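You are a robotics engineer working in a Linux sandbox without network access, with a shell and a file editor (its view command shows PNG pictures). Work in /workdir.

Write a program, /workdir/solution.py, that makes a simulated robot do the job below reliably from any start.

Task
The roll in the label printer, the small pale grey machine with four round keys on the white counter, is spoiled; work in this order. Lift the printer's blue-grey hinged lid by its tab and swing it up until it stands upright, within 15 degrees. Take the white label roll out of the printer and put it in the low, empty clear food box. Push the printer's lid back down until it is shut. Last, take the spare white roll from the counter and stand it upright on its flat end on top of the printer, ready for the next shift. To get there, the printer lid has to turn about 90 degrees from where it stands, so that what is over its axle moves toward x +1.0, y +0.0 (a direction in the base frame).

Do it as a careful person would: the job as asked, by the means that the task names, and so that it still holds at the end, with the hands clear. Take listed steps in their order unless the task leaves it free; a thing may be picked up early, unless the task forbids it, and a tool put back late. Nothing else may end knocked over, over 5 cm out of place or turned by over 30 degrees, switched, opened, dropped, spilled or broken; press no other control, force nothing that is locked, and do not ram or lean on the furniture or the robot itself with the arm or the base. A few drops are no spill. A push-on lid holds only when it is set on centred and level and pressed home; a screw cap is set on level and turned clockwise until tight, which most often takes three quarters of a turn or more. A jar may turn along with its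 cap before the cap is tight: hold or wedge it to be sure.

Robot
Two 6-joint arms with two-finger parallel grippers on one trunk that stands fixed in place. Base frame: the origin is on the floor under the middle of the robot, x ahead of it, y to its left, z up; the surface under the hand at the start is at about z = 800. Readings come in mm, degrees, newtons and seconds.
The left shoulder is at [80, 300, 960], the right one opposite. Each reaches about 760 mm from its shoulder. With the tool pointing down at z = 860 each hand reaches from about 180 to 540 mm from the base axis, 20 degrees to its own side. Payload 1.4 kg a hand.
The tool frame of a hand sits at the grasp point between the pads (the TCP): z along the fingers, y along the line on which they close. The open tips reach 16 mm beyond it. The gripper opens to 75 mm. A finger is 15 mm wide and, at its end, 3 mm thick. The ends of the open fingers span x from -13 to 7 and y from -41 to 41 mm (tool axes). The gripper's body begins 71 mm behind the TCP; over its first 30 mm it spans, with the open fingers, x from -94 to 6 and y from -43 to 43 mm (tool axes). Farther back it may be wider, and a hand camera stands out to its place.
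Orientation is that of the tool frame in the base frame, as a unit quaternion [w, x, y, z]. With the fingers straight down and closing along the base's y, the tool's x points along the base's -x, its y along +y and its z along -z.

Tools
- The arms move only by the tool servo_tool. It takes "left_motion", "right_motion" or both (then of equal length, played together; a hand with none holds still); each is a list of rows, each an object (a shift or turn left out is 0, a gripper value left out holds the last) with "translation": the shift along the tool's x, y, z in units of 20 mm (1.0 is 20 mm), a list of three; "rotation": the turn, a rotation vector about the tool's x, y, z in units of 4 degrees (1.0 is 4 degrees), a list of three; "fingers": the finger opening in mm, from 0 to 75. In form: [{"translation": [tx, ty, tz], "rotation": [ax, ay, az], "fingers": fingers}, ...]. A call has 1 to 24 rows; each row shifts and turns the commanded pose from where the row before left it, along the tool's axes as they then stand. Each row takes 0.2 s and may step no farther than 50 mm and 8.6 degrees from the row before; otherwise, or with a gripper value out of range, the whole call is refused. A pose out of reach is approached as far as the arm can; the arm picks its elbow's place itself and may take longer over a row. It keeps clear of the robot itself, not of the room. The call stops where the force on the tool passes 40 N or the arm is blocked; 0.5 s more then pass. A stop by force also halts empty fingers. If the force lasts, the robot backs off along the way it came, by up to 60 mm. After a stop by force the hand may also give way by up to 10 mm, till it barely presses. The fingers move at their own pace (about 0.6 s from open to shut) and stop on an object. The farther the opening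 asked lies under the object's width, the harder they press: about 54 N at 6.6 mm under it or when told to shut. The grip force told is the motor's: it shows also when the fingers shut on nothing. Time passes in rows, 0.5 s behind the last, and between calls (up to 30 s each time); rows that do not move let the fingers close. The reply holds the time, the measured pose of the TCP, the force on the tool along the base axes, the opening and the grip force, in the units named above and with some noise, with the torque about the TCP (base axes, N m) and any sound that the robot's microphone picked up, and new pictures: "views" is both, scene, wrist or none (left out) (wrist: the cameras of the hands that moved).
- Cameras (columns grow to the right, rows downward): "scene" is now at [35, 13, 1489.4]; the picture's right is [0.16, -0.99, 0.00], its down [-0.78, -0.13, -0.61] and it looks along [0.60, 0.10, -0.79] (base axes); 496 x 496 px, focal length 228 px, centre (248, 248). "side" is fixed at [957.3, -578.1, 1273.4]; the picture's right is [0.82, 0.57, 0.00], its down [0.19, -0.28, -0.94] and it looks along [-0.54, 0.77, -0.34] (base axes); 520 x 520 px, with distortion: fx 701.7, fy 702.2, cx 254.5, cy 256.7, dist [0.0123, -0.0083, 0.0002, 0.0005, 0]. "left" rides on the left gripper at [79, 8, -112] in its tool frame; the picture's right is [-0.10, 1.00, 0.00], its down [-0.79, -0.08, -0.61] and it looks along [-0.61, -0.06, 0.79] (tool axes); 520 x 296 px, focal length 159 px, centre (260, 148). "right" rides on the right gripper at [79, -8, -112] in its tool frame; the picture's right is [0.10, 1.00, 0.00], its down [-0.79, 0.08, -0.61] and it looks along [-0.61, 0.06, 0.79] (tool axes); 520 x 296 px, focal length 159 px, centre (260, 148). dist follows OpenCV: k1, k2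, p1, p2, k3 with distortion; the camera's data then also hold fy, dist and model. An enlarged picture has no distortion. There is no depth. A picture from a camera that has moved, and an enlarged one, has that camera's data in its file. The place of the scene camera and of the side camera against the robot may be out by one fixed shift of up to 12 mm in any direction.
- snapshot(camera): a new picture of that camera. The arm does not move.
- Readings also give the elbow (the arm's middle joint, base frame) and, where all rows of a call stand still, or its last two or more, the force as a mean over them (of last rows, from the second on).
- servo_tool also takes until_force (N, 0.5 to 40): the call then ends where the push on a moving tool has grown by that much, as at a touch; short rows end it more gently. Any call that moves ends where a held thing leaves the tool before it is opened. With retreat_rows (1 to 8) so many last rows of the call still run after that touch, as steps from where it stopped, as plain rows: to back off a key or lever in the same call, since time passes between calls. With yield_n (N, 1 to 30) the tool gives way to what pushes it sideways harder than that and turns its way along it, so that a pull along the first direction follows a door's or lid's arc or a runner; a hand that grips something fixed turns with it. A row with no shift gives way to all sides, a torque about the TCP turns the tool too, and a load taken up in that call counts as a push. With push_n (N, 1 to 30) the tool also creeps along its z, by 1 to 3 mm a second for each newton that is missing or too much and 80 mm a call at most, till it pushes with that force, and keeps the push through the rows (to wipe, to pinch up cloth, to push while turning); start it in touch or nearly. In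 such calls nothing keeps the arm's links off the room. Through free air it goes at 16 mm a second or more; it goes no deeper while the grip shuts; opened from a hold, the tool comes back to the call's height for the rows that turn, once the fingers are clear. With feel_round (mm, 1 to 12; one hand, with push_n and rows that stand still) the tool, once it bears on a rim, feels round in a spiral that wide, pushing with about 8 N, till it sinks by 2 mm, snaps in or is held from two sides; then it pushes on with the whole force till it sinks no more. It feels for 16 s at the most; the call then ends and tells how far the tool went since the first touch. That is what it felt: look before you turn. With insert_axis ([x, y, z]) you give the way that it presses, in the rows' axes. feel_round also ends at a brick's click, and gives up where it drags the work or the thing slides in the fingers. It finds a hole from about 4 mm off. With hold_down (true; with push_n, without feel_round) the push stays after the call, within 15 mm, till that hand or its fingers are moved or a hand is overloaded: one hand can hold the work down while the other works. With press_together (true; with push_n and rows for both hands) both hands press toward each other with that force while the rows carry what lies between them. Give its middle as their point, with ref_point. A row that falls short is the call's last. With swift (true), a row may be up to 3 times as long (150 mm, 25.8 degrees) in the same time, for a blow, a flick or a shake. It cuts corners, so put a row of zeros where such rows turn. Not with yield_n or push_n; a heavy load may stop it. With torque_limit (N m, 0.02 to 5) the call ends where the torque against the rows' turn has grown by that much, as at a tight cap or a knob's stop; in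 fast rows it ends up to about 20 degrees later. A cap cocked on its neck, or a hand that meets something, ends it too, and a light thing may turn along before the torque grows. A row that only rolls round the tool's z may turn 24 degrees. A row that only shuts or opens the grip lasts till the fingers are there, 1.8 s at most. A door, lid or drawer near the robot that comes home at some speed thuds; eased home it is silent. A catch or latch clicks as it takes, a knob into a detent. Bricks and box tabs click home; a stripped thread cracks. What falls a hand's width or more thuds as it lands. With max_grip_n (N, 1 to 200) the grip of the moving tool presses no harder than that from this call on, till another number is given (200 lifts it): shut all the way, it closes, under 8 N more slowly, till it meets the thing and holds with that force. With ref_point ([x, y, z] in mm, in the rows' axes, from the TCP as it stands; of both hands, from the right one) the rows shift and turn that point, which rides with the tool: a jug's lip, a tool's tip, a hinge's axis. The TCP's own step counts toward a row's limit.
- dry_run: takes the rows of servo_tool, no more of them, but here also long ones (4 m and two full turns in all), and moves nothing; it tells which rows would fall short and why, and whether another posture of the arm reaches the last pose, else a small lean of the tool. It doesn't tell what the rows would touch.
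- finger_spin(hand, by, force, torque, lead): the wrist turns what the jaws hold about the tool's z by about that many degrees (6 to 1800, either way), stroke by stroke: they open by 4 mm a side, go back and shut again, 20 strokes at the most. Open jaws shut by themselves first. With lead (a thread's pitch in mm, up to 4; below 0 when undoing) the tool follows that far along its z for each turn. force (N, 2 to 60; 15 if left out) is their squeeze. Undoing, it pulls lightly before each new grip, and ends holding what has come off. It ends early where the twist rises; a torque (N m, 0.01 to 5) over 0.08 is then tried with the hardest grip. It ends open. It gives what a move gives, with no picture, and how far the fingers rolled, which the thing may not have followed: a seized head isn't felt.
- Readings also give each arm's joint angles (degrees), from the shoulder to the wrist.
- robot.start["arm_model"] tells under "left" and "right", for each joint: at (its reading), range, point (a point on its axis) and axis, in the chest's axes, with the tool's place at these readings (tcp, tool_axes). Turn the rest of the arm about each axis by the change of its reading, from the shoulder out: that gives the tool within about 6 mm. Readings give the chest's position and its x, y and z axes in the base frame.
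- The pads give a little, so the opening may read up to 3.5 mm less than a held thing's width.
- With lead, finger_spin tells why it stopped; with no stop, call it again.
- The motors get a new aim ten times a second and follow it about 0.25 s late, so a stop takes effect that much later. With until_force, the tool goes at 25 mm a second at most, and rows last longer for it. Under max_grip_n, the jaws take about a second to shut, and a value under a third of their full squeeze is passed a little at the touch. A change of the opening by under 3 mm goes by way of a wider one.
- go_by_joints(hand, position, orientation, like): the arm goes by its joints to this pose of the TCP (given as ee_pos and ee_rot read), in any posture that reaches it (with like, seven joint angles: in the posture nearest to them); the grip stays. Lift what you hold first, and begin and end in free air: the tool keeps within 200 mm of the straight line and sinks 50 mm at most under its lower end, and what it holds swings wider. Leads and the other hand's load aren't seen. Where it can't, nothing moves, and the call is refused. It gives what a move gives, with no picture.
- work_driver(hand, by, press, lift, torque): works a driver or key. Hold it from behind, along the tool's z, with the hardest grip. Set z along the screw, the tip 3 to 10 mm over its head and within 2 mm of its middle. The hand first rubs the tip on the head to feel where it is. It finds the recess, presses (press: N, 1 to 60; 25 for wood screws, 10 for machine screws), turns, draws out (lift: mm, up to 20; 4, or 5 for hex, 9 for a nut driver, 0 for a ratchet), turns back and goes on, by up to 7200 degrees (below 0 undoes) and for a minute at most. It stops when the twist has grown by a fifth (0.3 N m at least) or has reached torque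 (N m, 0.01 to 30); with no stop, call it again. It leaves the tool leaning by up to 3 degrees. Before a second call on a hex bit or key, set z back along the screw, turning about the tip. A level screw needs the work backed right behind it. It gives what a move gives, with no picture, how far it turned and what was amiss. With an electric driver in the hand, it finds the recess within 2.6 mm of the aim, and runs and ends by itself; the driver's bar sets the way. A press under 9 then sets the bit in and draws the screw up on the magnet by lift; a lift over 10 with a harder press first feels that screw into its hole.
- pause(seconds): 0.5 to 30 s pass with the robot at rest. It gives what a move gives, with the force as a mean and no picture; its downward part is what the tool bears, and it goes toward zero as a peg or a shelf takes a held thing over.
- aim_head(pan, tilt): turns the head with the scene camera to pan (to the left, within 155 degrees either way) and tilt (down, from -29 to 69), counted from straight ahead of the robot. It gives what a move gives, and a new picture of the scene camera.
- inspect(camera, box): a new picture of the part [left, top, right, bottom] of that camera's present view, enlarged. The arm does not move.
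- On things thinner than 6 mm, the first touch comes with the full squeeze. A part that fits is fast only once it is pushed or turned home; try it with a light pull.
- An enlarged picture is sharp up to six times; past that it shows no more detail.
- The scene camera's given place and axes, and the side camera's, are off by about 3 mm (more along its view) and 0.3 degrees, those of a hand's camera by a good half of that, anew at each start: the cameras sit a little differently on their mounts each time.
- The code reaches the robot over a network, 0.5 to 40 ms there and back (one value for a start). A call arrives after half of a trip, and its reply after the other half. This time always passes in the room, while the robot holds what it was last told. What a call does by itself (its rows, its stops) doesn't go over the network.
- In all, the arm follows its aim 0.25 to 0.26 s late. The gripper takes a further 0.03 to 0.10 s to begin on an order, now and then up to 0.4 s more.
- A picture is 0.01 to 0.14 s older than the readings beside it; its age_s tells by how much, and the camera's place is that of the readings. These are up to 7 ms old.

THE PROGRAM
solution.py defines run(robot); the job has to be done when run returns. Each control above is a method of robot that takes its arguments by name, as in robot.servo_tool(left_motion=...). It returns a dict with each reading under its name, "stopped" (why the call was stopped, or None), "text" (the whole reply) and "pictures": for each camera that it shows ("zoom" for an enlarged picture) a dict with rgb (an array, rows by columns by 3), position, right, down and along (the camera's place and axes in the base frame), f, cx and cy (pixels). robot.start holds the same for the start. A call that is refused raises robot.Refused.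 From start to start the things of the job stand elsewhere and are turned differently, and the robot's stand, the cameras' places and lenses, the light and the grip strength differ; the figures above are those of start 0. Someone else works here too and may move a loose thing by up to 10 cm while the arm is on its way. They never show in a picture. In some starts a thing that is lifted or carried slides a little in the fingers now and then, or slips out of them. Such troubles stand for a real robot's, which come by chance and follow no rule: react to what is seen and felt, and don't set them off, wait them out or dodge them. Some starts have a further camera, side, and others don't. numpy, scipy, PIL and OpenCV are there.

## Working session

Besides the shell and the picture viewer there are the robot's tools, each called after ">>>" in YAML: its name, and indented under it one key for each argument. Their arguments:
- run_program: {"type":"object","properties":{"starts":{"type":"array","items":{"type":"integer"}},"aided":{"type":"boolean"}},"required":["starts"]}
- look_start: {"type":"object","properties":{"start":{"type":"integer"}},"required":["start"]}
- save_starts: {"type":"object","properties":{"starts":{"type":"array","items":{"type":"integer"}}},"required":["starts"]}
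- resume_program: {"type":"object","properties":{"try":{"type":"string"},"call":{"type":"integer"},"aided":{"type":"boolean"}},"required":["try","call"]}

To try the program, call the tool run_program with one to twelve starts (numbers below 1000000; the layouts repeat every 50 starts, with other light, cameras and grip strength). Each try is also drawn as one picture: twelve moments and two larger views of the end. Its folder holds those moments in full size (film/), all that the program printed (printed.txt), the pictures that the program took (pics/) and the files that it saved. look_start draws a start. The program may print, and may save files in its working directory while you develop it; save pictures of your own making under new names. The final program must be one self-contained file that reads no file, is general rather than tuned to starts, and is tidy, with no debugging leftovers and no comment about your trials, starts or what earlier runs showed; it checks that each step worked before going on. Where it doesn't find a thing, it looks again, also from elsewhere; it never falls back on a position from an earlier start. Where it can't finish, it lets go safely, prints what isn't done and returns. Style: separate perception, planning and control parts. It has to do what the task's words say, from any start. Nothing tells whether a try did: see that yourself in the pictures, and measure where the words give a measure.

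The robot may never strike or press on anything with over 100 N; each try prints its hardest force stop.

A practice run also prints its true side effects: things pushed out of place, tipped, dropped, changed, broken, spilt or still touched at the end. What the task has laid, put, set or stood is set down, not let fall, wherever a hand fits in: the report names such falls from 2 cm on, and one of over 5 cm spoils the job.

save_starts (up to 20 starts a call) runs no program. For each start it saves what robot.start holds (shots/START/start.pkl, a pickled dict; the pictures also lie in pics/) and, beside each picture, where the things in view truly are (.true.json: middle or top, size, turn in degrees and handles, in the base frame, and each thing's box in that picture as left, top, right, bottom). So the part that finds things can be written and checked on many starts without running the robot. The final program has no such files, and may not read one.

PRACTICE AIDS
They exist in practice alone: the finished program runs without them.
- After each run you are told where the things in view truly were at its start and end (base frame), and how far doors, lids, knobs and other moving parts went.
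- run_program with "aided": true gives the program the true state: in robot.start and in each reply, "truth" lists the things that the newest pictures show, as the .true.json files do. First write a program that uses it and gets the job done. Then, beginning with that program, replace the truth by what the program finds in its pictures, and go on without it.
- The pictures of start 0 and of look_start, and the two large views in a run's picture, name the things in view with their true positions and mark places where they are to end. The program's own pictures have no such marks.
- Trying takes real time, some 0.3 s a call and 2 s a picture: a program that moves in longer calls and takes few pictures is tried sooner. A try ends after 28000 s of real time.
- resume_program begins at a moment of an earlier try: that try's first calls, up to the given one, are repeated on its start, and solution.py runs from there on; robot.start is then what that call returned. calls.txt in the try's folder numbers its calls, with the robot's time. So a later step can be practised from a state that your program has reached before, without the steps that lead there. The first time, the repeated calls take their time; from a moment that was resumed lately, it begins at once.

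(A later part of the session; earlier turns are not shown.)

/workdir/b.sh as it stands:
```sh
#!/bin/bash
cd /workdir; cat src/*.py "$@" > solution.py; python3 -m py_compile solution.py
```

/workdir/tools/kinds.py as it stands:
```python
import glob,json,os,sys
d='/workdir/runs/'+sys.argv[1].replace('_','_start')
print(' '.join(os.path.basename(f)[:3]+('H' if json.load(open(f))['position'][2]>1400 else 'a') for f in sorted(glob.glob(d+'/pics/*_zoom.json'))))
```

>>> run_program:
  starts: [1199,1194,1108,1109,1110,1111,1112,1114,1165,1116,1117,1141]

```text
start 1199: the program ran to its end; ended at 401 s after 178 calls; force stops 0; side effects: none; picture: runs/037_start1199/film.png
truly, at the start (base frame, mm): printer lid middle [492.0, -6.0, 889.0], turned to -0.0 degrees (shut 0.0, open 105.0); sample box middle [578.0, 365.0, 830.0], turned 105.0 degrees; label roll middle [423.0, -134.0, 829.0], turned 23.0 degrees; label printer middle [475.0, 56.0, 842.0], turned -165.0 degrees; label printer cord middle [423.0, -126.0, 842.0]; sweets price key middle [441.0, 109.0, 887.0], slid to -0.0 (shut 0.0, open 2.0); rusk price key middle [477.0, 118.0, 887.0], slid to -0.0 (shut 0.0, open 2.0); print key middle [405.0, 99.0, 887.0], slid to -0.0 (shut 0.0, open 2.0); ink pad middle [600.0, -280.0, 808.0], turned -90.0 degrees; biscuit price key middle [514.0, 128.0, 887.0], slid to -0.0 (shut 0.0, open 2.0); label printer plug middle [475.0, -94.0, 821.0], turned -91.0 degrees; rubber stamp middle [600.0, -140.0, 839.0], turned -90.0 degrees; left counter drawer middle [520.0, 210.0, 645.0], slid to 0.0 (shut 0.0, open 380.0); shop scale tare button middle [696.0, 310.0, 864.0], slid to -0.0 (shut 0.0, open 2.0); old price card middle [697.0,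 -290.0, 800.0], turned -90.0 degrees; right counter drawer middle [520.0, -470.0, 645.0], slid to 0.0 (shut 0.0, open 380.0)
truly, at the end (base frame, mm): printer lid middle [492.0, -6.0, 889.0], turned to -0.0 degrees (shut 0.0, open 105.0); label roll middle [581.0, 363.0, 831.0], turned 14.0 degrees; sample box middle [578.0, 365.0, 830.0], turned 105.0 degrees; label roll middle [460.0, -14.0, 919.0], turned 44.0 degrees; label printer middle [475.0, 56.0, 842.0], turned -165.0 degrees; microfibre cloth middle [521.0, -631.0, 803.0], its own corners [[355.0, -461.0, 803.0], [353.0, -785.0, 804.0], [676.0, -793.0, 803.0], [678.0, -470.0, 805.0]], 100% lying open; label printer cord middle [430.0, -129.0, 831.0]; print key middle [405.0, 99.0, 887.0], slid to -0.0 (shut 0.0, open 2.0); scan key middle [515.0, 710.0, 829.0], slid to -0.0 (shut 0.0, open 2.0); sweets price key middle [441.0, 109.0, 887.0], slid to -0.0 (shut 0.0, open 2.0); ink pad middle [600.0, -280.0, 808.0], turned -90.0 degrees; rusk price key middle [477.0, 118.0, 887.0], slid to -0.0 (shut 0.0, open 2.0); price checker middle [530.0, 710.0, 814.0], turned -90.0 degrees; biscuit price key middle [514.0, 128.0, 887.0], slid to -0.0 (shut 0.0, open 2.0); right counter drawer middle [520.0, -470.0, 645.0], slid to 0.0 (shut 0.0, open 380.0)
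truly, parts that move: printer lid turns from 0 (shut) to 105 (open) degrees: -0 at the start, -0 to 88.9 on the way, -0 at the end; sweets price key slides from 0 (shut) to 2 (open) mm: -0 at the start, -0 to -0 on the way, -0 at the end; rusk price key slides from 0 (shut) to 2 (open) mm: -0 at the start, -0 to -0 on the way, -0 at the end; print key slides from 0 (shut) to 2 (open) mm: -0 at the start, -0 to -0 on the way, -0 at the end; biscuit price key slides from 0 (shut) to 2 (open) mm: -0 at the start, -0 to -0 on the way, -0 at the end; left counter drawer slides from 0 (shut) to 380 (open) mm: 0 at the start, 0 to 0 on the way, 0 at the end; shop scale tare button slides from 0 (shut) to 2 (open) mm: -0 at the start, -0 to -0 on the way, -0 at the end; right counter drawer slides from 0 (shut) to 380 (open) mm: 0 at the start, 0 to 0 on the way, 0 at the end
Done.

start 1194: the program ran to its end; ended at 431 s after 195 calls; force stops 0; side effects: none; picture: runs/037_start1194/film.png
truly, at the start (base frame, mm): printer lid middle [514.0, -103.0, 889.0], turned to -0.0 degrees (shut 0.0, open 105.0); sample box middle [586.0, 236.0, 830.0], turned 11.0 degrees; label roll middle [440.0, -323.0, 829.0], turned 33.0 degrees; label printer middle [476.0, -51.0, 842.0], turned -143.0 degrees; label printer cord middle [469.0, -244.0, 844.0]; label printer plug middle [472.0, -244.0, 821.0], turned -90.0 degrees; print key middle [395.0, -37.0, 887.0], slid to -0.0 (shut 0.0, open 2.0); ink pad middle [650.0, -380.0, 808.0], turned -90.0 degrees; rubber stamp middle [650.0, -240.0, 839.0], turned -90.0 degrees; biscuit price key middle [485.0, 30.0, 887.0], slid to -0.0 (shut 0.0, open 2.0); sweets price key middle [425.0, -15.0, 887.0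], slid to -0.0 (shut 0.0, open 2.0); rusk price key middle [455.0, 8.0, 887.0], slid to -0.0 (shut 0.0, open 2.0); left counter drawer middle [570.0, 110.0, 645.0], slid to 0.0 (shut 0.0, open 380.0); empty roll core middle [725.0, -195.0, 808.0], turned -150.0 degrees; scan key middle [565.0, 610.0, 829.0], slid to -0.0 (shut 0.0, open 2.0); shop scale tare button middle [746.0, 210.0, 864.0], slid to -0.0 (shut 0.0, open 2.0)
truly, at the end (base frame, mm): printer lid middle [514.0, -102.0, 890.0], turned to -0.0 degrees (shut 0.0, open 105.0); label roll middle [568.0, 230.0, 831.0], turned 108.0 degrees; sample box middle [586.0, 236.0, 830.0], turned 11.0 degrees; label roll middle [521.0, -98.0, 921.0], turned 60.0 degrees; label printer middle [476.0, -51.0, 843.0], turned -143.0 degrees; label printer plug middle [481.0, -257.0, 820.0], turned -83.0 degrees; label printer cord middle [491.0, -267.0, 817.0]; scan key middle [565.0, 610.0, 829.0], slid to -0.0 (shut 0.0, open 2.0); price checker middle [580.0, 610.0, 814.0], turned -90.0 degrees; ink pad middle [650.0, -380.0, 808.0], turned -90.0 degrees
truly, parts that move: printer lid turns from 0 (shut) to 105 (open) degrees: -0 at the start, -0 to 89.5 on the way, -0 at the end; print key slides from 0 (shut) to 2 (open) mm: -0 at the start, -0 to -0 on the way, -0 at the end; biscuit price key slides from 0 (shut) to 2 (open) mm: -0 at the start, -0 to -0 on the way, -0 at the end; sweets price key slides from 0 (shut) to 2 (open) mm: -0 at the start, -0 to -0 on the way, -0 at the end; rusk price key slides from 0 (shut) to 2 (open) mm: -0 at the start, -0 to -0 on the way, -0 at the end; left counter drawer slides from 0 (shut) to 380 (open) mm: 0 at the start, 0 to 0 on the way, 0 at the end; scan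 key slides from 0 (shut) to 2 (open) mm: -0 at the start, -0 to -0 on the way, -0 at the end; shop scale tare button slides from 0 (shut) to 2 (open) mm: -0 at the start, -0 to -0 on the way, -0 at the end
Looking again: the right arm was stopped: stopped in row 13 (right hand): the held thing left the tool; the commanded pose is now the measured one.
Done.

start 1108: the program ran to its end; ended at 366 s after 169 calls; force stops 0; side effects: none; picture: runs/037_start1108/film.png
truly, at the start (base frame, mm): printer lid middle [525.0, 19.0, 889.0], turned to -0.0 degrees (shut 0.0, open 105.0); sample box middle [475.0, 398.0, 830.0], turned 26.0 degrees; label roll middle [456.0, -252.0, 829.0], turned 49.0 degrees; label printer middle [461.0, 10.0, 842.0], turned -83.0 degrees; ink pad middle [600.0, -330.0, 808.0], turned -90.0 degrees; rubber stamp middle [600.0, -190.0, 839.0], turned -90.0 degrees; biscuit price key middle [395.0, 59.0, 887.0], slid to -0.0 (shut 0.0, open 2.0); print key middle [409.0, -53.0, 887.0], slid to -0.0 (shut 0.0, open 2.0); shop scale tare button middle [696.0, 260.0, 864.0], slid to -0.0 (shut 0.0, open 2.0); left counter drawer middle [520.0, 160.0, 645.0], slid to 0.0 (shut 0.0, open 380.0); old price card middle [697.0, -340.0, 800.0], turned -90.0 degrees; empty roll core middle [675.0, -145.0, 808.0], turned -150.0 degrees; right counter drawer middle [520.0, -520.0, 645.0], slid to 0.0 (shut 0.0, open 380.0); label printer cord middle [689.0, -94.0, 812.0]; scan key middle [515.0, 660.0, 829.0], slid to -0.0 (shut 0.0, open 2.0); sweets scoop middle [770.0, -340.0, 821.0], turned -90.0 degrees
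truly, at the end (base frame, mm): printer lid middle [525.0, 19.0, 889.0], turned to -0.0 degrees (shut 0.0, open 105.0); label roll middle [476.0, 404.0, 831.0], turned 124.0 degrees; sample box middle [475.0, 399.0, 830.0], turned 26.0 degrees; label roll middle [524.0, 22.0, 919.0], turned 75.0 degrees; label printer middle [461.0, 10.0, 842.0], turned -83.0 degrees; scan key middle [515.0, 660.0, 829.0], slid to -0.0 (shut 0.0, open 2.0); price checker middle [530.0, 660.0, 814.0], turned -90.0 degrees; ink pad middle [600.0, -330.0, 808.0], turned -90.0 degrees; microfibre cloth middle [521.0, -681.0, 803.0], its own corners [[355.0, -511.0, 803.0], [353.0, -835.0, 804.0], [676.0, -843.0, 803.0], [678.0, -520.0, 805.0]], 100% lying open; biscuit price key middle [395.0, 59.0, 887.0], slid to -0.0 (shut 0.0, open 2.0)
truly, parts that move: printer lid turns from 0 (shut) to 105 (open) degrees: -0 at the start, -0 to 89.3 on the way, -0 at the end; biscuit price key slides from 0 (shut) to 2 (open) mm: -0 at the start, -0 to -0 on the way, -0 at the end; print key slides from 0 (shut) to 2 (open) mm: -0 at the start, -0 to -0 on the way, -0 at the end; shop scale tare button slides from 0 (shut) to 2 (open) mm: -0 at the start, -0 to -0 on the way, -0 at the end; left counter drawer slides from 0 (shut) to 380 (open) mm: 0 at the start, 0 to 0 on the way, 0 at the end; right counter drawer slides from 0 (shut) to 380 (open) mm: 0 at the start, 0 to 0 on the way, 0 at the end; scan key slides from 0 (shut) to 2 (open) mm: -0 at the start, -0 to -0 on the way, -0 at the end; rusk price key slides from 0 (shut) to 2 (open) mm: -0 at the start, -0 to -0 on the way, -0 at the end
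Done.

start 1109: the program ran to its end; ended at 359 s after 163 calls; force stops 0; side effects: none; picture: runs/037_start1109/film.png
truly, at the start (base frame, mm): printer lid middle [491.0, 62.0, 889.0], turned to -0.0 degrees (shut 0.0, open 105.0); sample box middle [473.0, 274.0, 830.0], turned -49.0 degrees; label roll middle [472.0, -134.0, 829.0], turned -149.0 degrees; label printer middle [427.0, 58.0, 842.0], turned -87.0 degrees; ink pad middle [550.0, -280.0, 808.0], turned -90.0 degrees; biscuit price key middle [364.0, 111.0, 887.0], slid to -0.0 (shut 0.0, open 2.0); rusk price key middle [366.0, 74.0, 887.0], slid to -0.0 (shut 0.0, open 2.0); rubber stamp middle [550.0, -140.0, 839.0], turned -90.0 degrees; shop scale tare button middle [646.0, 310.0, 864.0], slid to -0.0 (shut 0.0, open 2.0); sweets price key middle [368.0, 36.0, 887.0], slid to -0.0 (shut 0.0, open 2.0); old price card middle [647.0, -290.0, 800.0], turned -90.0 degrees; left counter drawer middle [470.0, 210.0, 645.0], slid to 0.0 (shut 0.0, open 380.0); print key middle [370.0, -1.0, 887.0], slid to -0.0 (shut 0.0, open 2.0); right counter drawer middle [470.0, -470.0, 645.0], slid to 0.0 (shut 0.0, open 380.0); empty roll core middle [625.0, -95.0, 808.0], turned -150.0 degrees; sweets scoop middle [720.0, -290.0, 821.0], turned -90.0 degrees
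truly, at the end (base frame, mm): printer lid middle [491.0, 62.0, 889.0], turned to -0.0 degrees (shut 0.0, open 105.0); label roll middle [475.0, 276.0, 831.0], turned -144.0 degrees; sample box middle [473.0, 274.0, 830.0], turned -49.0 degrees; label roll middle [493.0, 64.0, 919.0], turned -86.0 degrees; label printer middle [427.0, 58.0, 842.0], turned -87.0 degrees; microfibre cloth middle [471.0, -631.0, 803.0], its own corners [[305.0, -461.0, 803.0], [303.0, -785.0, 804.0], [626.0, -793.0, 803.0], [628.0, -470.0, 805.0]], 100% lying open; biscuit price key middle [364.0, 111.0, 887.0], slid to -0.0 (shut 0.0, open 2.0); scan key middle [465.0, 710.0, 829.0], slid to -0.0 (shut 0.0, open 2.0); ink pad middle [550.0, -280.0, 808.0], turned -90.0 degrees; price checker middle [480.0, 710.0, 814.0], turned -90.0 degrees; rusk price key middle [366.0, 74.0, 887.0], slid to -0.0 (shut 0.0, open 2.0); right counter drawer middle [470.0, -470.0, 645.0], slid to 0.0 (shut 0.0, open 380.0); sweets price key middle [368.0, 36.0, 887.0], slid to -0.0 (shut 0.0, open 2.0)
truly, parts that move: printer lid turns from 0 (shut) to 105 (open) degrees: -0 at the start, -0 to 86.3 on the way, -0 at the end; biscuit price key slides from 0 (shut) to 2 (open) mm: -0 at the start, -0 to -0 on the way, -0 at the end; rusk price key slides from 0 (shut) to 2 (open) mm: -0 at the start, -0 to -0 on the way, -0 at the end; shop scale tare button slides from 0 (shut) to 2 (open) mm: -0 at the start, -0 to -0 on the way, -0 at the end; sweets price key slides from 0 (shut) to 2 (open) mm: -0 at the start, -0 to -0 on the way, -0 at the end; left counter drawer slides from 0 (shut) to 380 (open) mm: 0 at the start, 0 to 0 on the way, 0 at the end; print key slides from 0 (shut) to 2 (open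) mm: -0 at the start, -0 to -0 on the way, -0 at the end; right counter drawer slides from 0 (shut) to 380 (open) mm: 0 at the start, 0 to 0 on the way, 0 at the end
Done.

start 1110: the program ran to its end; ended at 416 s after 175 calls; force stops 0; side effects: none; picture: runs/037_start1110/film.png
truly, at the start (base frame, mm): printer lid middle [598.0, -115.0, 889.0], turned to -0.0 degrees (shut 0.0, open 105.0); sample box middle [490.0, 251.0, 830.0], turned -21.0 degrees; label roll middle [602.0, -279.0, 829.0], turned -3.0 degrees; label printer middle [535.0, -125.0, 842.0], turned -81.0 degrees; print key middle [485.0, -190.0, 887.0], slid to -0.0 (shut 0.0, open 2.0); sweets price key middle [479.0, -153.0, 887.0], slid to -0.0 (shut 0.0, open 2.0); rusk price key middle [473.0, -116.0, 887.0], slid to -0.0 (shut 0.0, open 2.0); biscuit price key middle [467.0, -79.0, 887.0], slid to -0.0 (shut 0.0, open 2.0); rubber stamp middle [700.0, -290.0, 839.0], turned -90.0 degrees; ink pad middle [700.0, -430.0, 808.0], turned -90.0 degrees; scan key middle [615.0, 560.0, 829.0], slid to -0.0 (shut 0.0, open 2.0); price checker middle [630.0, 560.0, 814.0], turned -90.0 degrees; empty roll core middle [774.0, -245.0, 808.0], turned 87.0 degrees; label printer cord middle [776.0, -200.0, 812.0]; left counter drawer middle [620.0, 60.0, 645.0], slid to 0.0 (shut 0.0, open 380.0); shop scale tare button middle [796.0, 160.0, 864.0], slid to -0.0 (shut 0.0, open 2.0)
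truly, at the end (base frame, mm): printer lid middle [598.0, -115.0, 889.0], turned to -0.0 degrees (shut 0.0, open 105.0); label roll middle [470.0, 255.0, 831.0], turned 72.0 degrees; sample box middle [487.0, 249.0, 830.0], turned -18.0 degrees; label roll middle [597.0, -117.0, 919.0], turned 19.0 degrees; label printer middle [535.0, -125.0, 842.0], turned -81.0 degrees; print key middle [485.0, -190.0, 887.0], slid to -0.0 (shut 0.0, open 2.0); sweets price key middle [479.0, -153.0, 887.0], slid to -0.0 (shut 0.0, open 2.0); rusk price key middle [473.0, -116.0, 887.0], slid to -0.0 (shut 0.0, open 2.0); scan key middle [615.0, 560.0, 829.0], slid to -0.0 (shut 0.0, open 2.0)
truly, parts that move: printer lid turns from 0 (shut) to 105 (open) degrees: -0 at the start, -0 to 90.3 on the way, -0 at the end; print key slides from 0 (shut) to 2 (open) mm: -0 at the start, -0 to -0 on the way, -0 at the end; sweets price key slides from 0 (shut) to 2 (open) mm: -0 at the start, -0 to -0 on the way, -0 at the end; rusk price key slides from 0 (shut) to 2 (open) mm: -0 at the start, -0 to -0 on the way, -0 at the end; biscuit price key slides from 0 (shut) to 2 (open) mm: -0 at the start, -0 to -0 on the way, -0 at the end; scan key slides from 0 (shut) to 2 (open) mm: -0 at the start, -0 to -0 on the way, -0 at the end; left counter drawer slides from 0 (shut) to 380 (open) mm: 0 at the start, 0 to 0 on the way, 0 at the end; shop scale tare button slides from 0 (shut) to 2 (open) mm: -0 at the start, -0 to -0 on the way, -0 at the end
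Done.

start 1111: the program ran to its end; ended at 363 s after 164 calls; force stops 0; side effects: none; picture: runs/037_start1111/film.png
truly, at the start (base frame, mm): printer lid middle [592.0, 20.0, 889.0], turned to -0.0 degrees (shut 0.0, open 105.0); sample box middle [511.0, 334.0, 830.0], turned -122.0 degrees; label roll middle [508.0, -148.0, 829.0], turned 91.0 degrees; label printer middle [527.0, 20.0, 842.0], turned -90.0 degrees; biscuit price key middle [468.0, 76.0, 887.0], slid to -0.0 (shut 0.0, open 2.0); ink pad middle [650.0, -330.0, 808.0], turned -90.0 degrees; rusk price key middle [468.0, 39.0, 887.0], slid to -0.0 (shut 0.0, open 2.0); print key middle [468.0, -36.0, 887.0], slid to -0.0 (shut 0.0, open 2.0); rubber stamp middle [650.0, -190.0, 839.0], turned -90.0 degrees; sweets price key middle [468.0, 1.0, 887.0], slid to -0.0 (shut 0.0, open 2.0); left counter drawer middle [570.0, 160.0, 645.0], slid to 0.0 (shut 0.0, open 380.0); shop scale tare button middle [746.0, 260.0, 864.0], slid to -0.0 (shut 0.0, open 2.0); old price card middle [747.0, -340.0, 800.0], turned -90.0 degrees; empty roll core middle [725.0, -145.0, 808.0], turned -150.0 degrees; right counter drawer middle [570.0, -520.0, 645.0], slid to 0.0 (shut 0.0, open 380.0); scan key middle [565.0, 660.0, 829.0], slid to -0.0 (shut 0.0, open 2.0)
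truly, at the end (base frame, mm): printer lid middle [592.0, 20.0, 889.0], turned to -0.0 degrees (shut 0.0, open 105.0); label roll middle [512.0, 338.0, 831.0], turned -25.0 degrees; sample box middle [511.0, 334.0, 830.0], turned -122.0 degrees; label roll middle [590.0, 22.0, 919.0], turned 97.0 degrees; label printer middle [528.0, 20.0, 842.0], turned -90.0 degrees; scan key middle [565.0, 660.0, 829.0], slid to -0.0 (shut 0.0, open 2.0); price checker middle [580.0, 660.0, 814.0], turned -90.0 degrees; microfibre cloth middle [571.0, -681.0, 803.0], its own corners [[405.0, -511.0, 803.0], [403.0, -835.0, 804.0], [726.0, -843.0, 803.0], [728.0, -520.0, 805.0]], 100% lying open; ink pad middle [650.0, -330.0, 808.0], turned -90.0 degrees
truly, parts that move: printer lid turns from 0 (shut) to 105 (open) degrees: -0 at the start, -0 to 90.4 on the way, -0 at the end; biscuit price key slides from 0 (shut) to 2 (open) mm: -0 at the start, -0 to -0 on the way, -0 at the end; rusk price key slides from 0 (shut) to 2 (open) mm: -0 at the start, -0 to -0 on the way, -0 at the end; print key slides from 0 (shut) to 2 (open) mm: -0 at the start, -0 to -0 on the way, -0 at the end; sweets price key slides from 0 (shut) to 2 (open) mm: -0 at the start, -0 to -0 on the way, -0 at the end; left counter drawer slides from 0 (shut) to 380 (open) mm: 0 at the start, 0 to 0 on the way, 0 at the end; shop scale tare button slides from 0 (shut) to 2 (open) mm: -0 at the start, -0 to -0 on the way, -0 at the end; right counter drawer slides from 0 (shut) to 380 (open) mm: 0 at the start, 0 to 0 on the way, 0 at the end
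Done.

start 1112: the program ran to its end; ended at 350 s after 160 calls; force stops 0; side effects: none; picture: runs/037_start1112/film.png
truly, at the start (base frame, mm): printer lid middle [473.0, -40.0, 889.0], turned to -0.0 degrees (shut 0.0, open 105.0); sample box middle [515.0, 240.0, 830.0], turned -77.0 degrees; label roll middle [417.0, -243.0, 829.0], turned 10.0 degrees; label printer middle [410.0, -30.0, 842.0], turned -99.0 degrees; ink pad middle [550.0, -330.0, 808.0], turned -90.0 degrees; rubber stamp middle [550.0, -190.0, 839.0], turned -90.0 degrees; print key middle [342.0, -77.0, 887.0], slid to -0.0 (shut 0.0, open 2.0); shop scale tare button middle [646.0, 260.0, 864.0], slid to -0.0 (shut 0.0, open 2.0); old price card middle [647.0, -340.0, 800.0], turned -90.0 degrees; sweets price key middle [348.0, -40.0, 887.0], slid to -0.0 (shut 0.0, open 2.0); biscuit price key middle [359.0, 34.0, 887.0], slid to -0.0 (shut 0.0, open 2.0); empty roll core middle [624.0, -145.0, 808.0], turned 32.0 degrees; left counter drawer middle [470.0, 160.0, 645.0], slid to 0.0 (shut 0.0, open 380.0); label printer cord middle [624.0, -121.0, 818.0]; rusk price key middle [354.0, -3.0, 887.0], slid to -0.0 (shut 0.0, open 2.0); right counter drawer middle [470.0, -520.0, 645.0], slid to 0.0 (shut 0.0, open 380.0)
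truly, at the end (base frame, mm): printer lid middle [474.0, -40.0, 889.0], turned to -0.0 degrees (shut 0.0, open 105.0); label roll middle [516.0, 241.0, 831.0], turned 18.0 degrees; sample box middle [515.0, 240.0, 830.0], turned -77.0 degrees; label roll middle [475.0, -40.0, 919.0], turned -39.0 degrees; label printer middle [410.0, -30.0, 842.0], turned -99.0 degrees; scan key middle [465.0, 660.0, 829.0], slid to -0.0 (shut 0.0, open 2.0); ink pad middle [550.0, -330.0, 808.0], turned -90.0 degrees; price checker middle [480.0, 660.0, 814.0], turned -90.0 degrees; microfibre cloth middle [471.0, -681.0, 803.0], its own corners [[305.0, -511.0, 803.0], [303.0, -835.0, 804.0], [626.0, -843.0, 803.0], [628.0, -520.0, 805.0]], 100% lying open; print key middle [342.0, -77.0, 887.0], slid to -0.0 (shut 0.0, open 2.0); right counter drawer middle [470.0, -520.0, 645.0], slid to 0.0 (shut 0.0, open 380.0); sweets price key middle [348.0, -40.0, 887.0], slid to -0.0 (shut 0.0, open 2.0); rubber stamp middle [550.0, -190.0, 839.0], turned -90.0 degrees; biscuit price key middle [359.0, 34.0, 887.0], slid to -0.0 (shut 0.0, open 2.0)
truly, parts that move: printer lid turns from 0 (shut) to 105 (open) degrees: -0 at the start, -0 to 90.5 on the way, -0 at the end; print key slides from 0 (shut) to 2 (open) mm: -0 at the start, -0 to -0 on the way, -0 at the end; shop scale tare button slides from 0 (shut) to 2 (open) mm: -0 at the start, -0 to -0 on the way, -0 at the end; sweets price key slides from 0 (shut) to 2 (open) mm: -0 at the start, -0 to -0 on the way, -0 at the end; biscuit price key slides from 0 (shut) to 2 (open) mm: -0 at the start, -0 to -0 on the way, -0 at the end; left counter drawer slides from 0 (shut) to 380 (open) mm: 0 at the start, 0 to 0 on the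 way, 0 at the end; rusk price key slides from 0 (shut) to 2 (open) mm: -0 at the start, -0 to -0 on the way, -0 at the end; right counter drawer slides from 0 (shut) to 380 (open) mm: 0 at the start, 0 to 0 on the way, 0 at the end
Done.

start 1114: the program ran to its end; ended at 409 s after 189 calls; force stops 0; side effects: none; picture: runs/037_start1114/film.png
truly, at the start (base frame, mm): printer lid middle [596.0, 3.0, 889.0], turned to -0.0 degrees (shut 0.0, open 105.0); sample box middle [587.0, 273.0, 830.0], turned -99.0 degrees; label roll middle [491.0, -274.0, 829.0], turned -149.0 degrees; label printer middle [532.0, 2.0, 842.0], turned -89.0 degrees; ink pad middle [650.0, -280.0, 808.0], turned -90.0 degrees; biscuit price key middle [471.0, 57.0, 887.0], slid to -0.0 (shut 0.0, open 2.0); print key middle [473.0, -55.0, 887.0], slid to -0.0 (shut 0.0, open 2.0); rusk price key middle [472.0, 20.0, 887.0], slid to -0.0 (shut 0.0, open 2.0); sweets price key middle [472.0, -18.0, 887.0], slid to -0.0 (shut 0.0, open 2.0); rubber stamp middle [650.0, -140.0, 839.0], turned -90.0 degrees; left counter drawer middle [570.0, 210.0, 645.0], slid to 0.0 (shut 0.0, open 380.0); right counter drawer middle [570.0, -470.0, 645.0], slid to 0.0 (shut 0.0, open 380.0); shop scale tare button middle [746.0, 310.0, 864.0], slid to -0.0 (shut 0.0, open 2.0); old price card middle [747.0, -290.0, 800.0], turned -90.0 degrees; microfibre cloth middle [571.0, -631.0, 803.0], its own corners [[405.0, -461.0, 803.0], [403.0, -785.0, 804.0], [726.0, -793.0, 803.0], [728.0, -470.0, 805.0]], 100% lying open; empty roll core middle [725.0, -95.0, 808.0], turned 61.0 degrees
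truly, at the end (base frame, mm): printer lid middle [596.0, 3.0, 889.0], turned to -0.0 degrees (shut 0.0, open 105.0); label roll middle [592.0, 275.0, 831.0], turned 167.0 degrees; sample box middle [587.0, 273.0, 830.0], turned -99.0 degrees; label roll middle [599.0, 3.0, 919.0], turned -120.0 degrees; label printer middle [532.0, 2.0, 842.0], turned -89.0 degrees; microfibre cloth middle [571.0, -631.0, 803.0], its own corners [[405.0, -461.0, 803.0], [403.0, -785.0, 804.0], [726.0, -793.0, 803.0], [728.0, -470.0, 805.0]], 100% lying open; scan key middle [565.0, 710.0, 829.0], slid to -0.0 (shut 0.0, open 2.0)
truly, parts that move: printer lid turns from 0 (shut) to 105 (open) degrees: -0 at the start, -0 to 92.3 on the way, -0 at the end; biscuit price key slides from 0 (shut) to 2 (open) mm: -0 at the start, -0 to -0 on the way, -0 at the end; print key slides from 0 (shut) to 2 (open) mm: -0 at the start, -0 to -0 on the way, -0 at the end; rusk price key slides from 0 (shut) to 2 (open) mm: -0 at the start, -0 to -0 on the way, -0 at the end; sweets price key slides from 0 (shut) to 2 (open) mm: -0 at the start, -0 to -0 on the way, -0 at the end; left counter drawer slides from 0 (shut) to 380 (open) mm: 0 at the start, 0 to 0 on the way, 0 at the end; right counter drawer slides from 0 (shut) to 380 (open) mm: 0 at the start, 0 to 0 on the way, 0 at the end; shop scale tare button slides from 0 (shut) to 2 (open) mm: -0 at the start, -0 to -0 on the way, -0 at the end
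Done.

start 1165: the program ran to its end; ended at 510 s after 235 calls; force stops 0; side effects: none; picture: runs/037_start1165/film.png
truly, at the start (base frame, mm): printer lid middle [630.0, -3.0, 889.0], turned to -0.0 degrees (shut 0.0, open 105.0); sample box middle [539.0, 290.0, 830.0], turned 21.0 degrees; label roll middle [536.0, -348.0, 829.0], turned -141.0 degrees; label printer middle [566.0, -1.0, 842.0], turned -92.0 degrees; print key middle [504.0, -55.0, 887.0], slid to -0.0 (shut 0.0, open 2.0); biscuit price key middle [508.0, 57.0, 887.0], slid to -0.0 (shut 0.0, open 2.0); ink pad middle [700.0, -330.0, 808.0], turned -90.0 degrees; sweets price key middle [505.0, -18.0, 887.0], slid to -0.0 (shut 0.0, open 2.0); rusk price key middle [507.0, 20.0, 887.0], slid to -0.0 (shut 0.0, open 2.0); rubber stamp middle [700.0, -190.0, 839.0], turned -90.0 degrees; left counter drawer middle [620.0, 160.0, 645.0], slid to 0.0 (shut 0.0, open 380.0); right counter drawer middle [620.0, -520.0, 645.0], slid to 0.0 (shut 0.0, open 380.0); shop scale tare button middle [796.0, 260.0, 864.0], slid to -0.0 (shut 0.0, open 2.0); old price card middle [797.0, -340.0, 800.0], turned -90.0 degrees; empty roll core middle [775.0, -145.0, 808.0], turned -150.0 degrees; scan key middle [615.0, 660.0, 829.0], slid to -0.0 (shut 0.0, open 2.0)
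truly, at the end (base frame, mm): printer lid middle [618.0, 18.0, 889.0], turned to -0.0 degrees (shut 0.0, open 105.0); label roll middle [539.0, 296.0, 831.0], turned 117.0 degrees; sample box middle [539.0, 290.0, 830.0], turned 21.0 degrees; label roll middle [620.0, 19.0, 919.0], turned -102.0 degrees; label printer middle [554.0, 18.0, 842.0], turned -90.0 degrees
truly, parts that move: printer lid turns from 0 (shut) to 105 (open) degrees: -0 at the start, -0 to 91.1 on the way, -0 at the end; print key slides from 0 (shut) to 2 (open) mm: -0 at the start, -0 to -0 on the way, -0 at the end; biscuit price key slides from 0 (shut) to 2 (open) mm: -0 at the start, -0 to -0 on the way, -0 at the end; sweets price key slides from 0 (shut) to 2 (open) mm: -0 at the start, -0 to -0 on the way, -0 at the end; rusk price key slides from 0 (shut) to 2 (open) mm: -0 at the start, -0 to -0 on the way, -0 at the end; left counter drawer slides from 0 (shut) to 380 (open) mm: 0 at the start, 0 to 0 on the way, 0 at the end; right counter drawer slides from 0 (shut) to 380 (open) mm: 0 at the start, 0 to 0 on the way, 0 at the end; shop scale tare button slides from 0 (shut) to 2 (open) mm: -0 at the start, -0 to -0 on the way, -0 at the end
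Done.

start 1116: the program ran to its end; ended at 359 s after 159 calls; force stops 0; side effects: none; picture: runs/037_start1116/film.png
truly, at the start (base frame, mm): printer lid middle [488.0, -49.0, 889.0], turned to -0.0 degrees (shut 0.0, open 105.0); sample box middle [501.0, 275.0, 830.0], turned 141.0 degrees; label roll middle [440.0, -270.0, 829.0], turned 18.0 degrees; label printer middle [425.0, -33.0, 842.0], turned -104.0 degrees; label printer plug middle [506.0, -207.0, 821.0], turned -90.0 degrees; label printer cord middle [492.0, -157.0, 837.0]; ink pad middle [600.0, -280.0, 808.0], turned -90.0 degrees; print key middle [353.0, -73.0, 887.0], slid to -0.0 (shut 0.0, open 2.0); rubber stamp middle [600.0, -140.0, 839.0], turned -90.0 degrees; sweets price key middle [363.0, -36.0, 887.0], slid to -0.0 (shut 0.0, open 2.0); biscuit price key middle [381.0, 36.0, 887.0], slid to -0.0 (shut 0.0, open 2.0); left counter drawer middle [520.0, 210.0, 645.0], slid to 0.0 (shut 0.0, open 380.0); rusk price key middle [372.0, 0.0, 887.0], slid to -0.0 (shut 0.0, open 2.0); old price card middle [697.0, -290.0, 800.0], turned -90.0 degrees; right counter drawer middle [520.0, -470.0, 645.0], slid to 0.0 (shut 0.0, open 380.0); empty roll core middle [675.0, -95.0, 808.0], turned -150.0 degrees
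truly, at the end (base frame, mm): printer lid middle [488.0, -49.0, 889.0], turned to -0.0 degrees (shut 0.0, open 105.0); label roll middle [499.0, 273.0, 831.0], turned -123.0 degrees; sample box middle [501.0, 275.0, 830.0], turned 141.0 degrees; label roll middle [489.0, -49.0, 919.0], turned 40.0 degrees; label printer middle [425.0, -33.0, 842.0], turned -104.0 degrees; microfibre cloth middle [521.0, -631.0, 803.0], its own corners [[355.0, -461.0, 803.0], [353.0, -785.0, 804.0], [676.0, -793.0, 803.0], [678.0, -470.0, 805.0]], 100% lying open; label printer plug middle [506.0, -207.0, 821.0], turned -90.0 degrees; print key middle [353.0, -73.0, 887.0], slid to -0.0 (shut 0.0, open 2.0); scan key middle [515.0, 710.0, 829.0], slid to -0.0 (shut 0.0, open 2.0); label printer cord middle [492.0, -157.0, 837.0]; price checker middle [530.0, 710.0, 814.0], turned -90.0 degrees; ink pad middle [600.0, -280.0, 808.0], turned -90.0 degrees; sweets price key middle [363.0, -36.0, 887.0], slid to -0.0 (shut 0.0, open 2.0)
truly, parts that move: printer lid turns from 0 (shut) to 105 (open) degrees: -0 at the start, -0 to 92.2 on the way, -0 at the end; print key slides from 0 (shut) to 2 (open) mm: -0 at the start, -0 to -0 on the way, -0 at the end; sweets price key slides from 0 (shut) to 2 (open) mm: -0 at the start, -0 to -0 on the way, -0 at the end; biscuit price key slides from 0 (shut) to 2 (open) mm: -0 at the start, -0 to -0 on the way, -0 at the end; left counter drawer slides from 0 (shut) to 380 (open) mm: 0 at the start, 0 to 0 on the way, 0 at the end; rusk price key slides from 0 (shut) to 2 (open) mm: -0 at the start, -0 to -0 on the way, -0 at the end; right counter drawer slides from 0 (shut) to 380 (open) mm: 0 at the start, 0 to 0 on the way, 0 at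 the end; scan key slides from 0 (shut) to 2 (open) mm: -0 at the start, -0 to -0 on the way, -0 at the end
Done.

start 1117: the program ran to its end; ended at 541 s after 252 calls; force stops 0; side effects: none; picture: runs/037_start1117/film.png
truly, at the start (base frame, mm): printer lid middle [645.0, -54.0, 889.0], turned to -0.0 degrees (shut 0.0, open 105.0); sample box middle [560.0, 289.0, 830.0], turned 164.0 degrees; label roll middle [461.0, -340.0, 829.0], turned 128.0 degrees; label printer middle [581.0, -50.0, 842.0], turned -94.0 degrees; print key middle [518.0, -103.0, 887.0], slid to -0.0 (shut 0.0, open 2.0); sweets price key middle [520.0, -65.0, 887.0], slid to -0.0 (shut 0.0, open 2.0); rusk price key middle [522.0, -28.0, 887.0], slid to -0.0 (shut 0.0, open 2.0); rubber stamp middle [700.0, -290.0, 839.0], turned -90.0 degrees; biscuit price key middle [525.0, 10.0, 887.0], slid to -0.0 (shut 0.0, open 2.0); ink pad middle [700.0, -430.0, 808.0], turned -90.0 degrees; scan key middle [615.0, 560.0, 829.0], slid to -0.0 (shut 0.0, open 2.0); price checker middle [630.0, 560.0, 814.0], turned -90.0 degrees; empty roll core middle [775.0, -245.0, 808.0], turned -150.0 degrees; left counter drawer middle [620.0, 60.0, 645.0], slid to 0.0 (shut 0.0, open 380.0); label printer cord middle [788.0, -188.0, 812.0]; shop scale tare button middle [796.0, 160.0, 864.0], slid to -0.0 (shut 0.0, open 2.0)
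truly, at the end (base frame, mm): printer lid middle [623.0, -51.0, 889.0], turned to -0.0 degrees (shut 0.0, open 105.0); label roll middle [544.0, 292.0, 831.0], turned -113.0 degrees; sample box middle [560.0, 289.0, 830.0], turned 164.0 degrees; label roll middle [623.0, -51.0, 919.0], turned 148.0 degrees; label printer middle [558.0, -52.0, 842.0], turned -89.0 degrees; scan key middle [615.0, 560.0, 829.0], slid to -0.0 (shut 0.0, open 2.0); print key middle [499.0, -109.0, 887.0], slid to -0.0 (shut 0.0, open 2.0); price checker middle [630.0, 560.0, 814.0], turned -90.0 degrees
truly, parts that move: printer lid turns from 0 (shut) to 105 (open) degrees: -0 at the start, -0 to 88.9 on the way, -0 at the end; print key slides from 0 (shut) to 2 (open) mm: -0 at the start, -0 to -0 on the way, -0 at the end; sweets price key slides from 0 (shut) to 2 (open) mm: -0 at the start, -0 to -0 on the way, -0 at the end; rusk price key slides from 0 (shut) to 2 (open) mm: -0 at the start, -0 to -0 on the way, -0 at the end; biscuit price key slides from 0 (shut) to 2 (open) mm: -0 at the start, -0 to -0 on the way, -0 at the end; scan key slides from 0 (shut) to 2 (open) mm: -0 at the start, -0 to -0 on the way, -0 at the end; left counter drawer slides from 0 (shut) to 380 (open) mm: 0 at the start, 0 to 0 on the way, 0 at the end; shop scale tare button slides from 0 (shut) to 2 (open) mm: -0 at the start, -0 to -0 on the way, -0 at the end
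Looking again: the spare roll is not where it was.
Done.

start 1141: the program ran to its end; ended at 470 s after 201 calls; force stops 0; side effects: none; picture: runs/037_start1141/film.png
truly, at the start (base frame, mm): printer lid middle [560.0, -48.0, 889.0], turned to -0.0 degrees (shut 0.0, open 105.0); sample box middle [439.0, 249.0, 830.0], turned -144.0 degrees; label roll middle [592.0, -225.0, 829.0], turned 0.0 degrees; label printer middle [496.0, -38.0, 842.0], turned -98.0 degrees; print key middle [429.0, -85.0, 887.0], slid to -0.0 (shut 0.0, open 2.0); sweets price key middle [434.0, -48.0, 887.0], slid to -0.0 (shut 0.0, open 2.0); ink pad middle [650.0, -380.0, 808.0], turned -90.0 degrees; rubber stamp middle [650.0, -240.0, 839.0], turned -90.0 degrees; biscuit price key middle [445.0, 26.0, 887.0], slid to -0.0 (shut 0.0, open 2.0); rusk price key middle [440.0, -11.0, 887.0], slid to -0.0 (shut 0.0, open 2.0); empty roll core middle [724.0, -195.0, 808.0], turned 84.0 degrees; left counter drawer middle [570.0, 110.0, 645.0], slid to 0.0 (shut 0.0, open 380.0); scan key middle [565.0, 610.0, 829.0], slid to -0.0 (shut 0.0, open 2.0); label printer cord middle [714.0, -144.0, 813.0]; shop scale tare button middle [746.0, 210.0, 864.0], slid to -0.0 (shut 0.0, open 2.0); price checker middle [580.0, 610.0, 814.0], turned -90.0 degrees
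truly, at the end (base frame, mm): printer lid middle [560.0, -48.0, 889.0], turned to -0.0 degrees (shut 0.0, open 105.0); label roll middle [440.0, 252.0, 831.0], turned -84.0 degrees; sample box middle [439.0, 249.0, 830.0], turned -144.0 degrees; label roll middle [555.0, -71.0, 919.0], turned 40.0 degrees; label printer middle [496.0, -38.0, 842.0], turned -98.0 degrees; scan key middle [565.0, 610.0, 829.0], slid to -0.0 (shut 0.0, open 2.0); price checker middle [580.0, 610.0, 814.0], turned -90.0 degrees; print key middle [429.0, -85.0, 887.0], slid to -0.0 (shut 0.0, open 2.0); ink pad middle [650.0, -380.0, 808.0], turned -90.0 degrees
truly, parts that move: printer lid turns from 0 (shut) to 105 (open) degrees: -0 at the start, -0 to 89.6 on the way, -0 at the end; print key slides from 0 (shut) to 2 (open) mm: -0 at the start, -0 to -0 on the way, -0 at the end; sweets price key slides from 0 (shut) to 2 (open) mm: -0 at the start, -0 to -0 on the way, -0 at the end; biscuit price key slides from 0 (shut) to 2 (open) mm: -0 at the start, -0 to -0 on the way, -0 at the end; rusk price key slides from 0 (shut) to 2 (open) mm: -0 at the start, -0 to -0 on the way, -0 at the end; left counter drawer slides from 0 (shut) to 380 (open) mm: 0 at the start, 0 to 0 on the way, 0 at the end; scan key slides from 0 (shut) to 2 (open) mm: -0 at the start, -0 to -0 on the way, -0 at the end; shop scale tare button slides from 0 (shut) to 2 (open) mm: -0 at the start, -0 to -0 on the way, -0 at the end
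Looking again: the spare roll is not where it was.
Done.
```

```bash
cd /workdir && cp solution.py dev/solution_037.py && ./b.sh && cmp solution.py dev/solution_037.py && wc -l solution.py && ls; ls runs 2>/dev/null | tail -15; python3 tools/kinds.py 037_1194 | head -80
```

```text
2215 solution.py
__pycache__
b.sh
dev
pics
runs
shots
solution.py
src
start0
tools
view
036_start2199
036_start2249
036_start349
037_start1108
037_start1109
037_start1110
037_start1111
037_start1112
037_start1114
037_start1116
037_start1117
037_start1141
037_start1165
037_start1194
037_start1199
007H 008H 009H 010H 012H 013H 015H 020a 024a 028a 034a 038a 042a 045H 049a 055a 058H 070H 089H 090H 094a 096H 112a 127H 128H 129H 133a 137H 149H 160H 161H 162H 163H 164H 168a 171a 174a 179a 195H 196H 197H 198H 201a 214a 215H 230H 231H 232H
```

```bash
cd /workdir && ls runs/037_start1194; cat runs/037_start1194/printed.txt | head -60; grep -n "" runs/037_start1194/calls.txt | sed -n 150,240p | cut -c1-200
```

```text
calls.txt
film
film.png
pics
printed.txt
solution.py
Looking again: the right arm was stopped: stopped in row 13 (right hand): the held thing left the tool; the commanded pose is now the measured one.
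Done.
150:150 350.0 s servo_tool
151:151 350.9 s servo_tool
152:152 351.9 s servo_tool
153:153 352.8 s servo_tool
154:154 353.8 s servo_tool
155:155 356.5 s servo_tool
156:156 359.5 s servo_tool
157:157 360.3 s servo_tool
158:158 362.2 s servo_tool
159:159 363.4 s servo_tool
160:160 368.2 s servo_tool
161:161 368.2 s inspect
162:162 369.1 s inspect
163:163 370.7 s inspect
164:164 371.5 s inspect
165:165 379.2 s servo_tool
166:166 380.1 s servo_tool
167:167 380.2 s inspect
168:168 381.7 s servo_tool
169:169 382.9 s servo_tool
170:170 383.8 s servo_tool
171:171 384.8 s servo_tool
172:172 385.7 s servo_tool
173:173 388.4 s servo_tool
174:174 391.2 s servo_tool
175:175 401.8 s servo_tool
176:176 402.8 s servo_tool
177:177 403.7 s servo_tool
178:178 403.8 s inspect
179:179 403.9 s inspect
180:180 408.1 s servo_tool
181:181 409.4 s servo_tool
182:182 410.8 s servo_tool
183:183 412.0 s servo_tool
184:184 413.1 s servo_tool
185:185 414.1 s servo_tool
186:186 415.4 s servo_tool
187:187 416.8 s servo_tool
188:188 417.7 s servo_tool
189:189 419.2 s servo_tool
190:190 422.2 s servo_tool
191:191 426.6 s servo_tool
192:192 428.1 s servo_tool
193:193 428.2 s inspect
194:194 429.1 s inspect
195:195 430.6 s inspect
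```

View /workdir/runs/037_start1194/film.png

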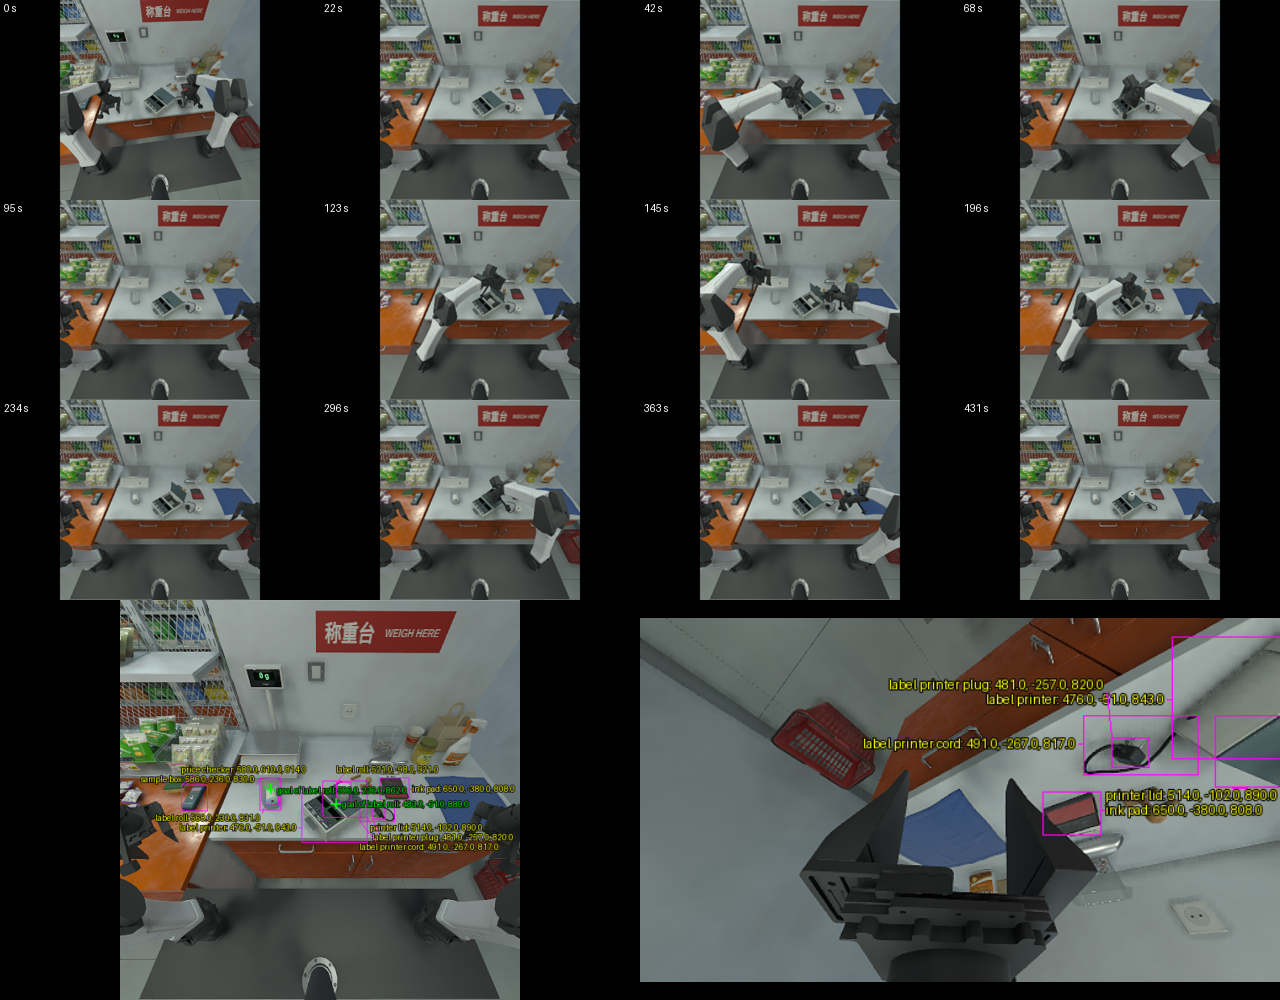

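```bash
cd /workdir && ls runs/037_start1194/pics | grep png | tr '\n' ' '; cat tools/showp.py
```

```text
000_left.png 000_right.png 000_scene.png 000_side.png 006_scene.png 007_zoom.png 008_zoom.png 009_zoom.png 010_zoom.png 012_zoom.png 013_zoom.png 015_zoom.png 020_zoom.png 024_zoom.png 028_zoom.png 034_zoom.png 038_zoom.png 042_zoom.png 045_zoom.png 049_zoom.png 055_zoom.png 058_zoom.png 070_zoom.png 089_zoom.png 090_zoom.png 094_zoom.png 096_zoom.png 112_zoom.png 127_zoom.png 128_zoom.png 129_zoom.png 133_zoom.png 137_zoom.png 149_zoom.png 160_zoom.png 161_zoom.png 162_zoom.png 163_zoom.png 164_zoom.png 168_zoom.png 171_zoom.png 174_zoom.png 179_zoom.png 195_zoom.png 196_zoom.png 197_zoom.png 198_zoom.png 201_zoom.png 214_zoom.png 215_zoom.png 230_zoom.png 231_zoom.png 232_zoom.png import sys,cv2,numpy as np,glob
ims=[]
for n in sys.argv[2:]:
    f=glob.glob(f'/workdir/runs/{sys.argv[1].replace("_","_start")}/pics/{int(n):03d}_*.png')[0]; im=cv2.imread(f)
    im=cv2.copyMakeBorder(im,0,max(0,500-im.shape[0]),0,max(0,520-im.shape[1]),0)[:500,:520].copy(); cv2.putText(im,n,(4,14),0,.5,(0,0,255)); ims.append(im)
while len(ims)%3: ims.append(0*ims[0])
cv2.imwrite('/workdir/view/a.png',np.vstack([np.hstack(ims[i:i+3]) for i in range(0,len(ims),3)]))
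```

```bash
cd /workdir && python3 tools/showp.py 037_1194 163 174 179 197 198 201
```

```text
(no output)
```

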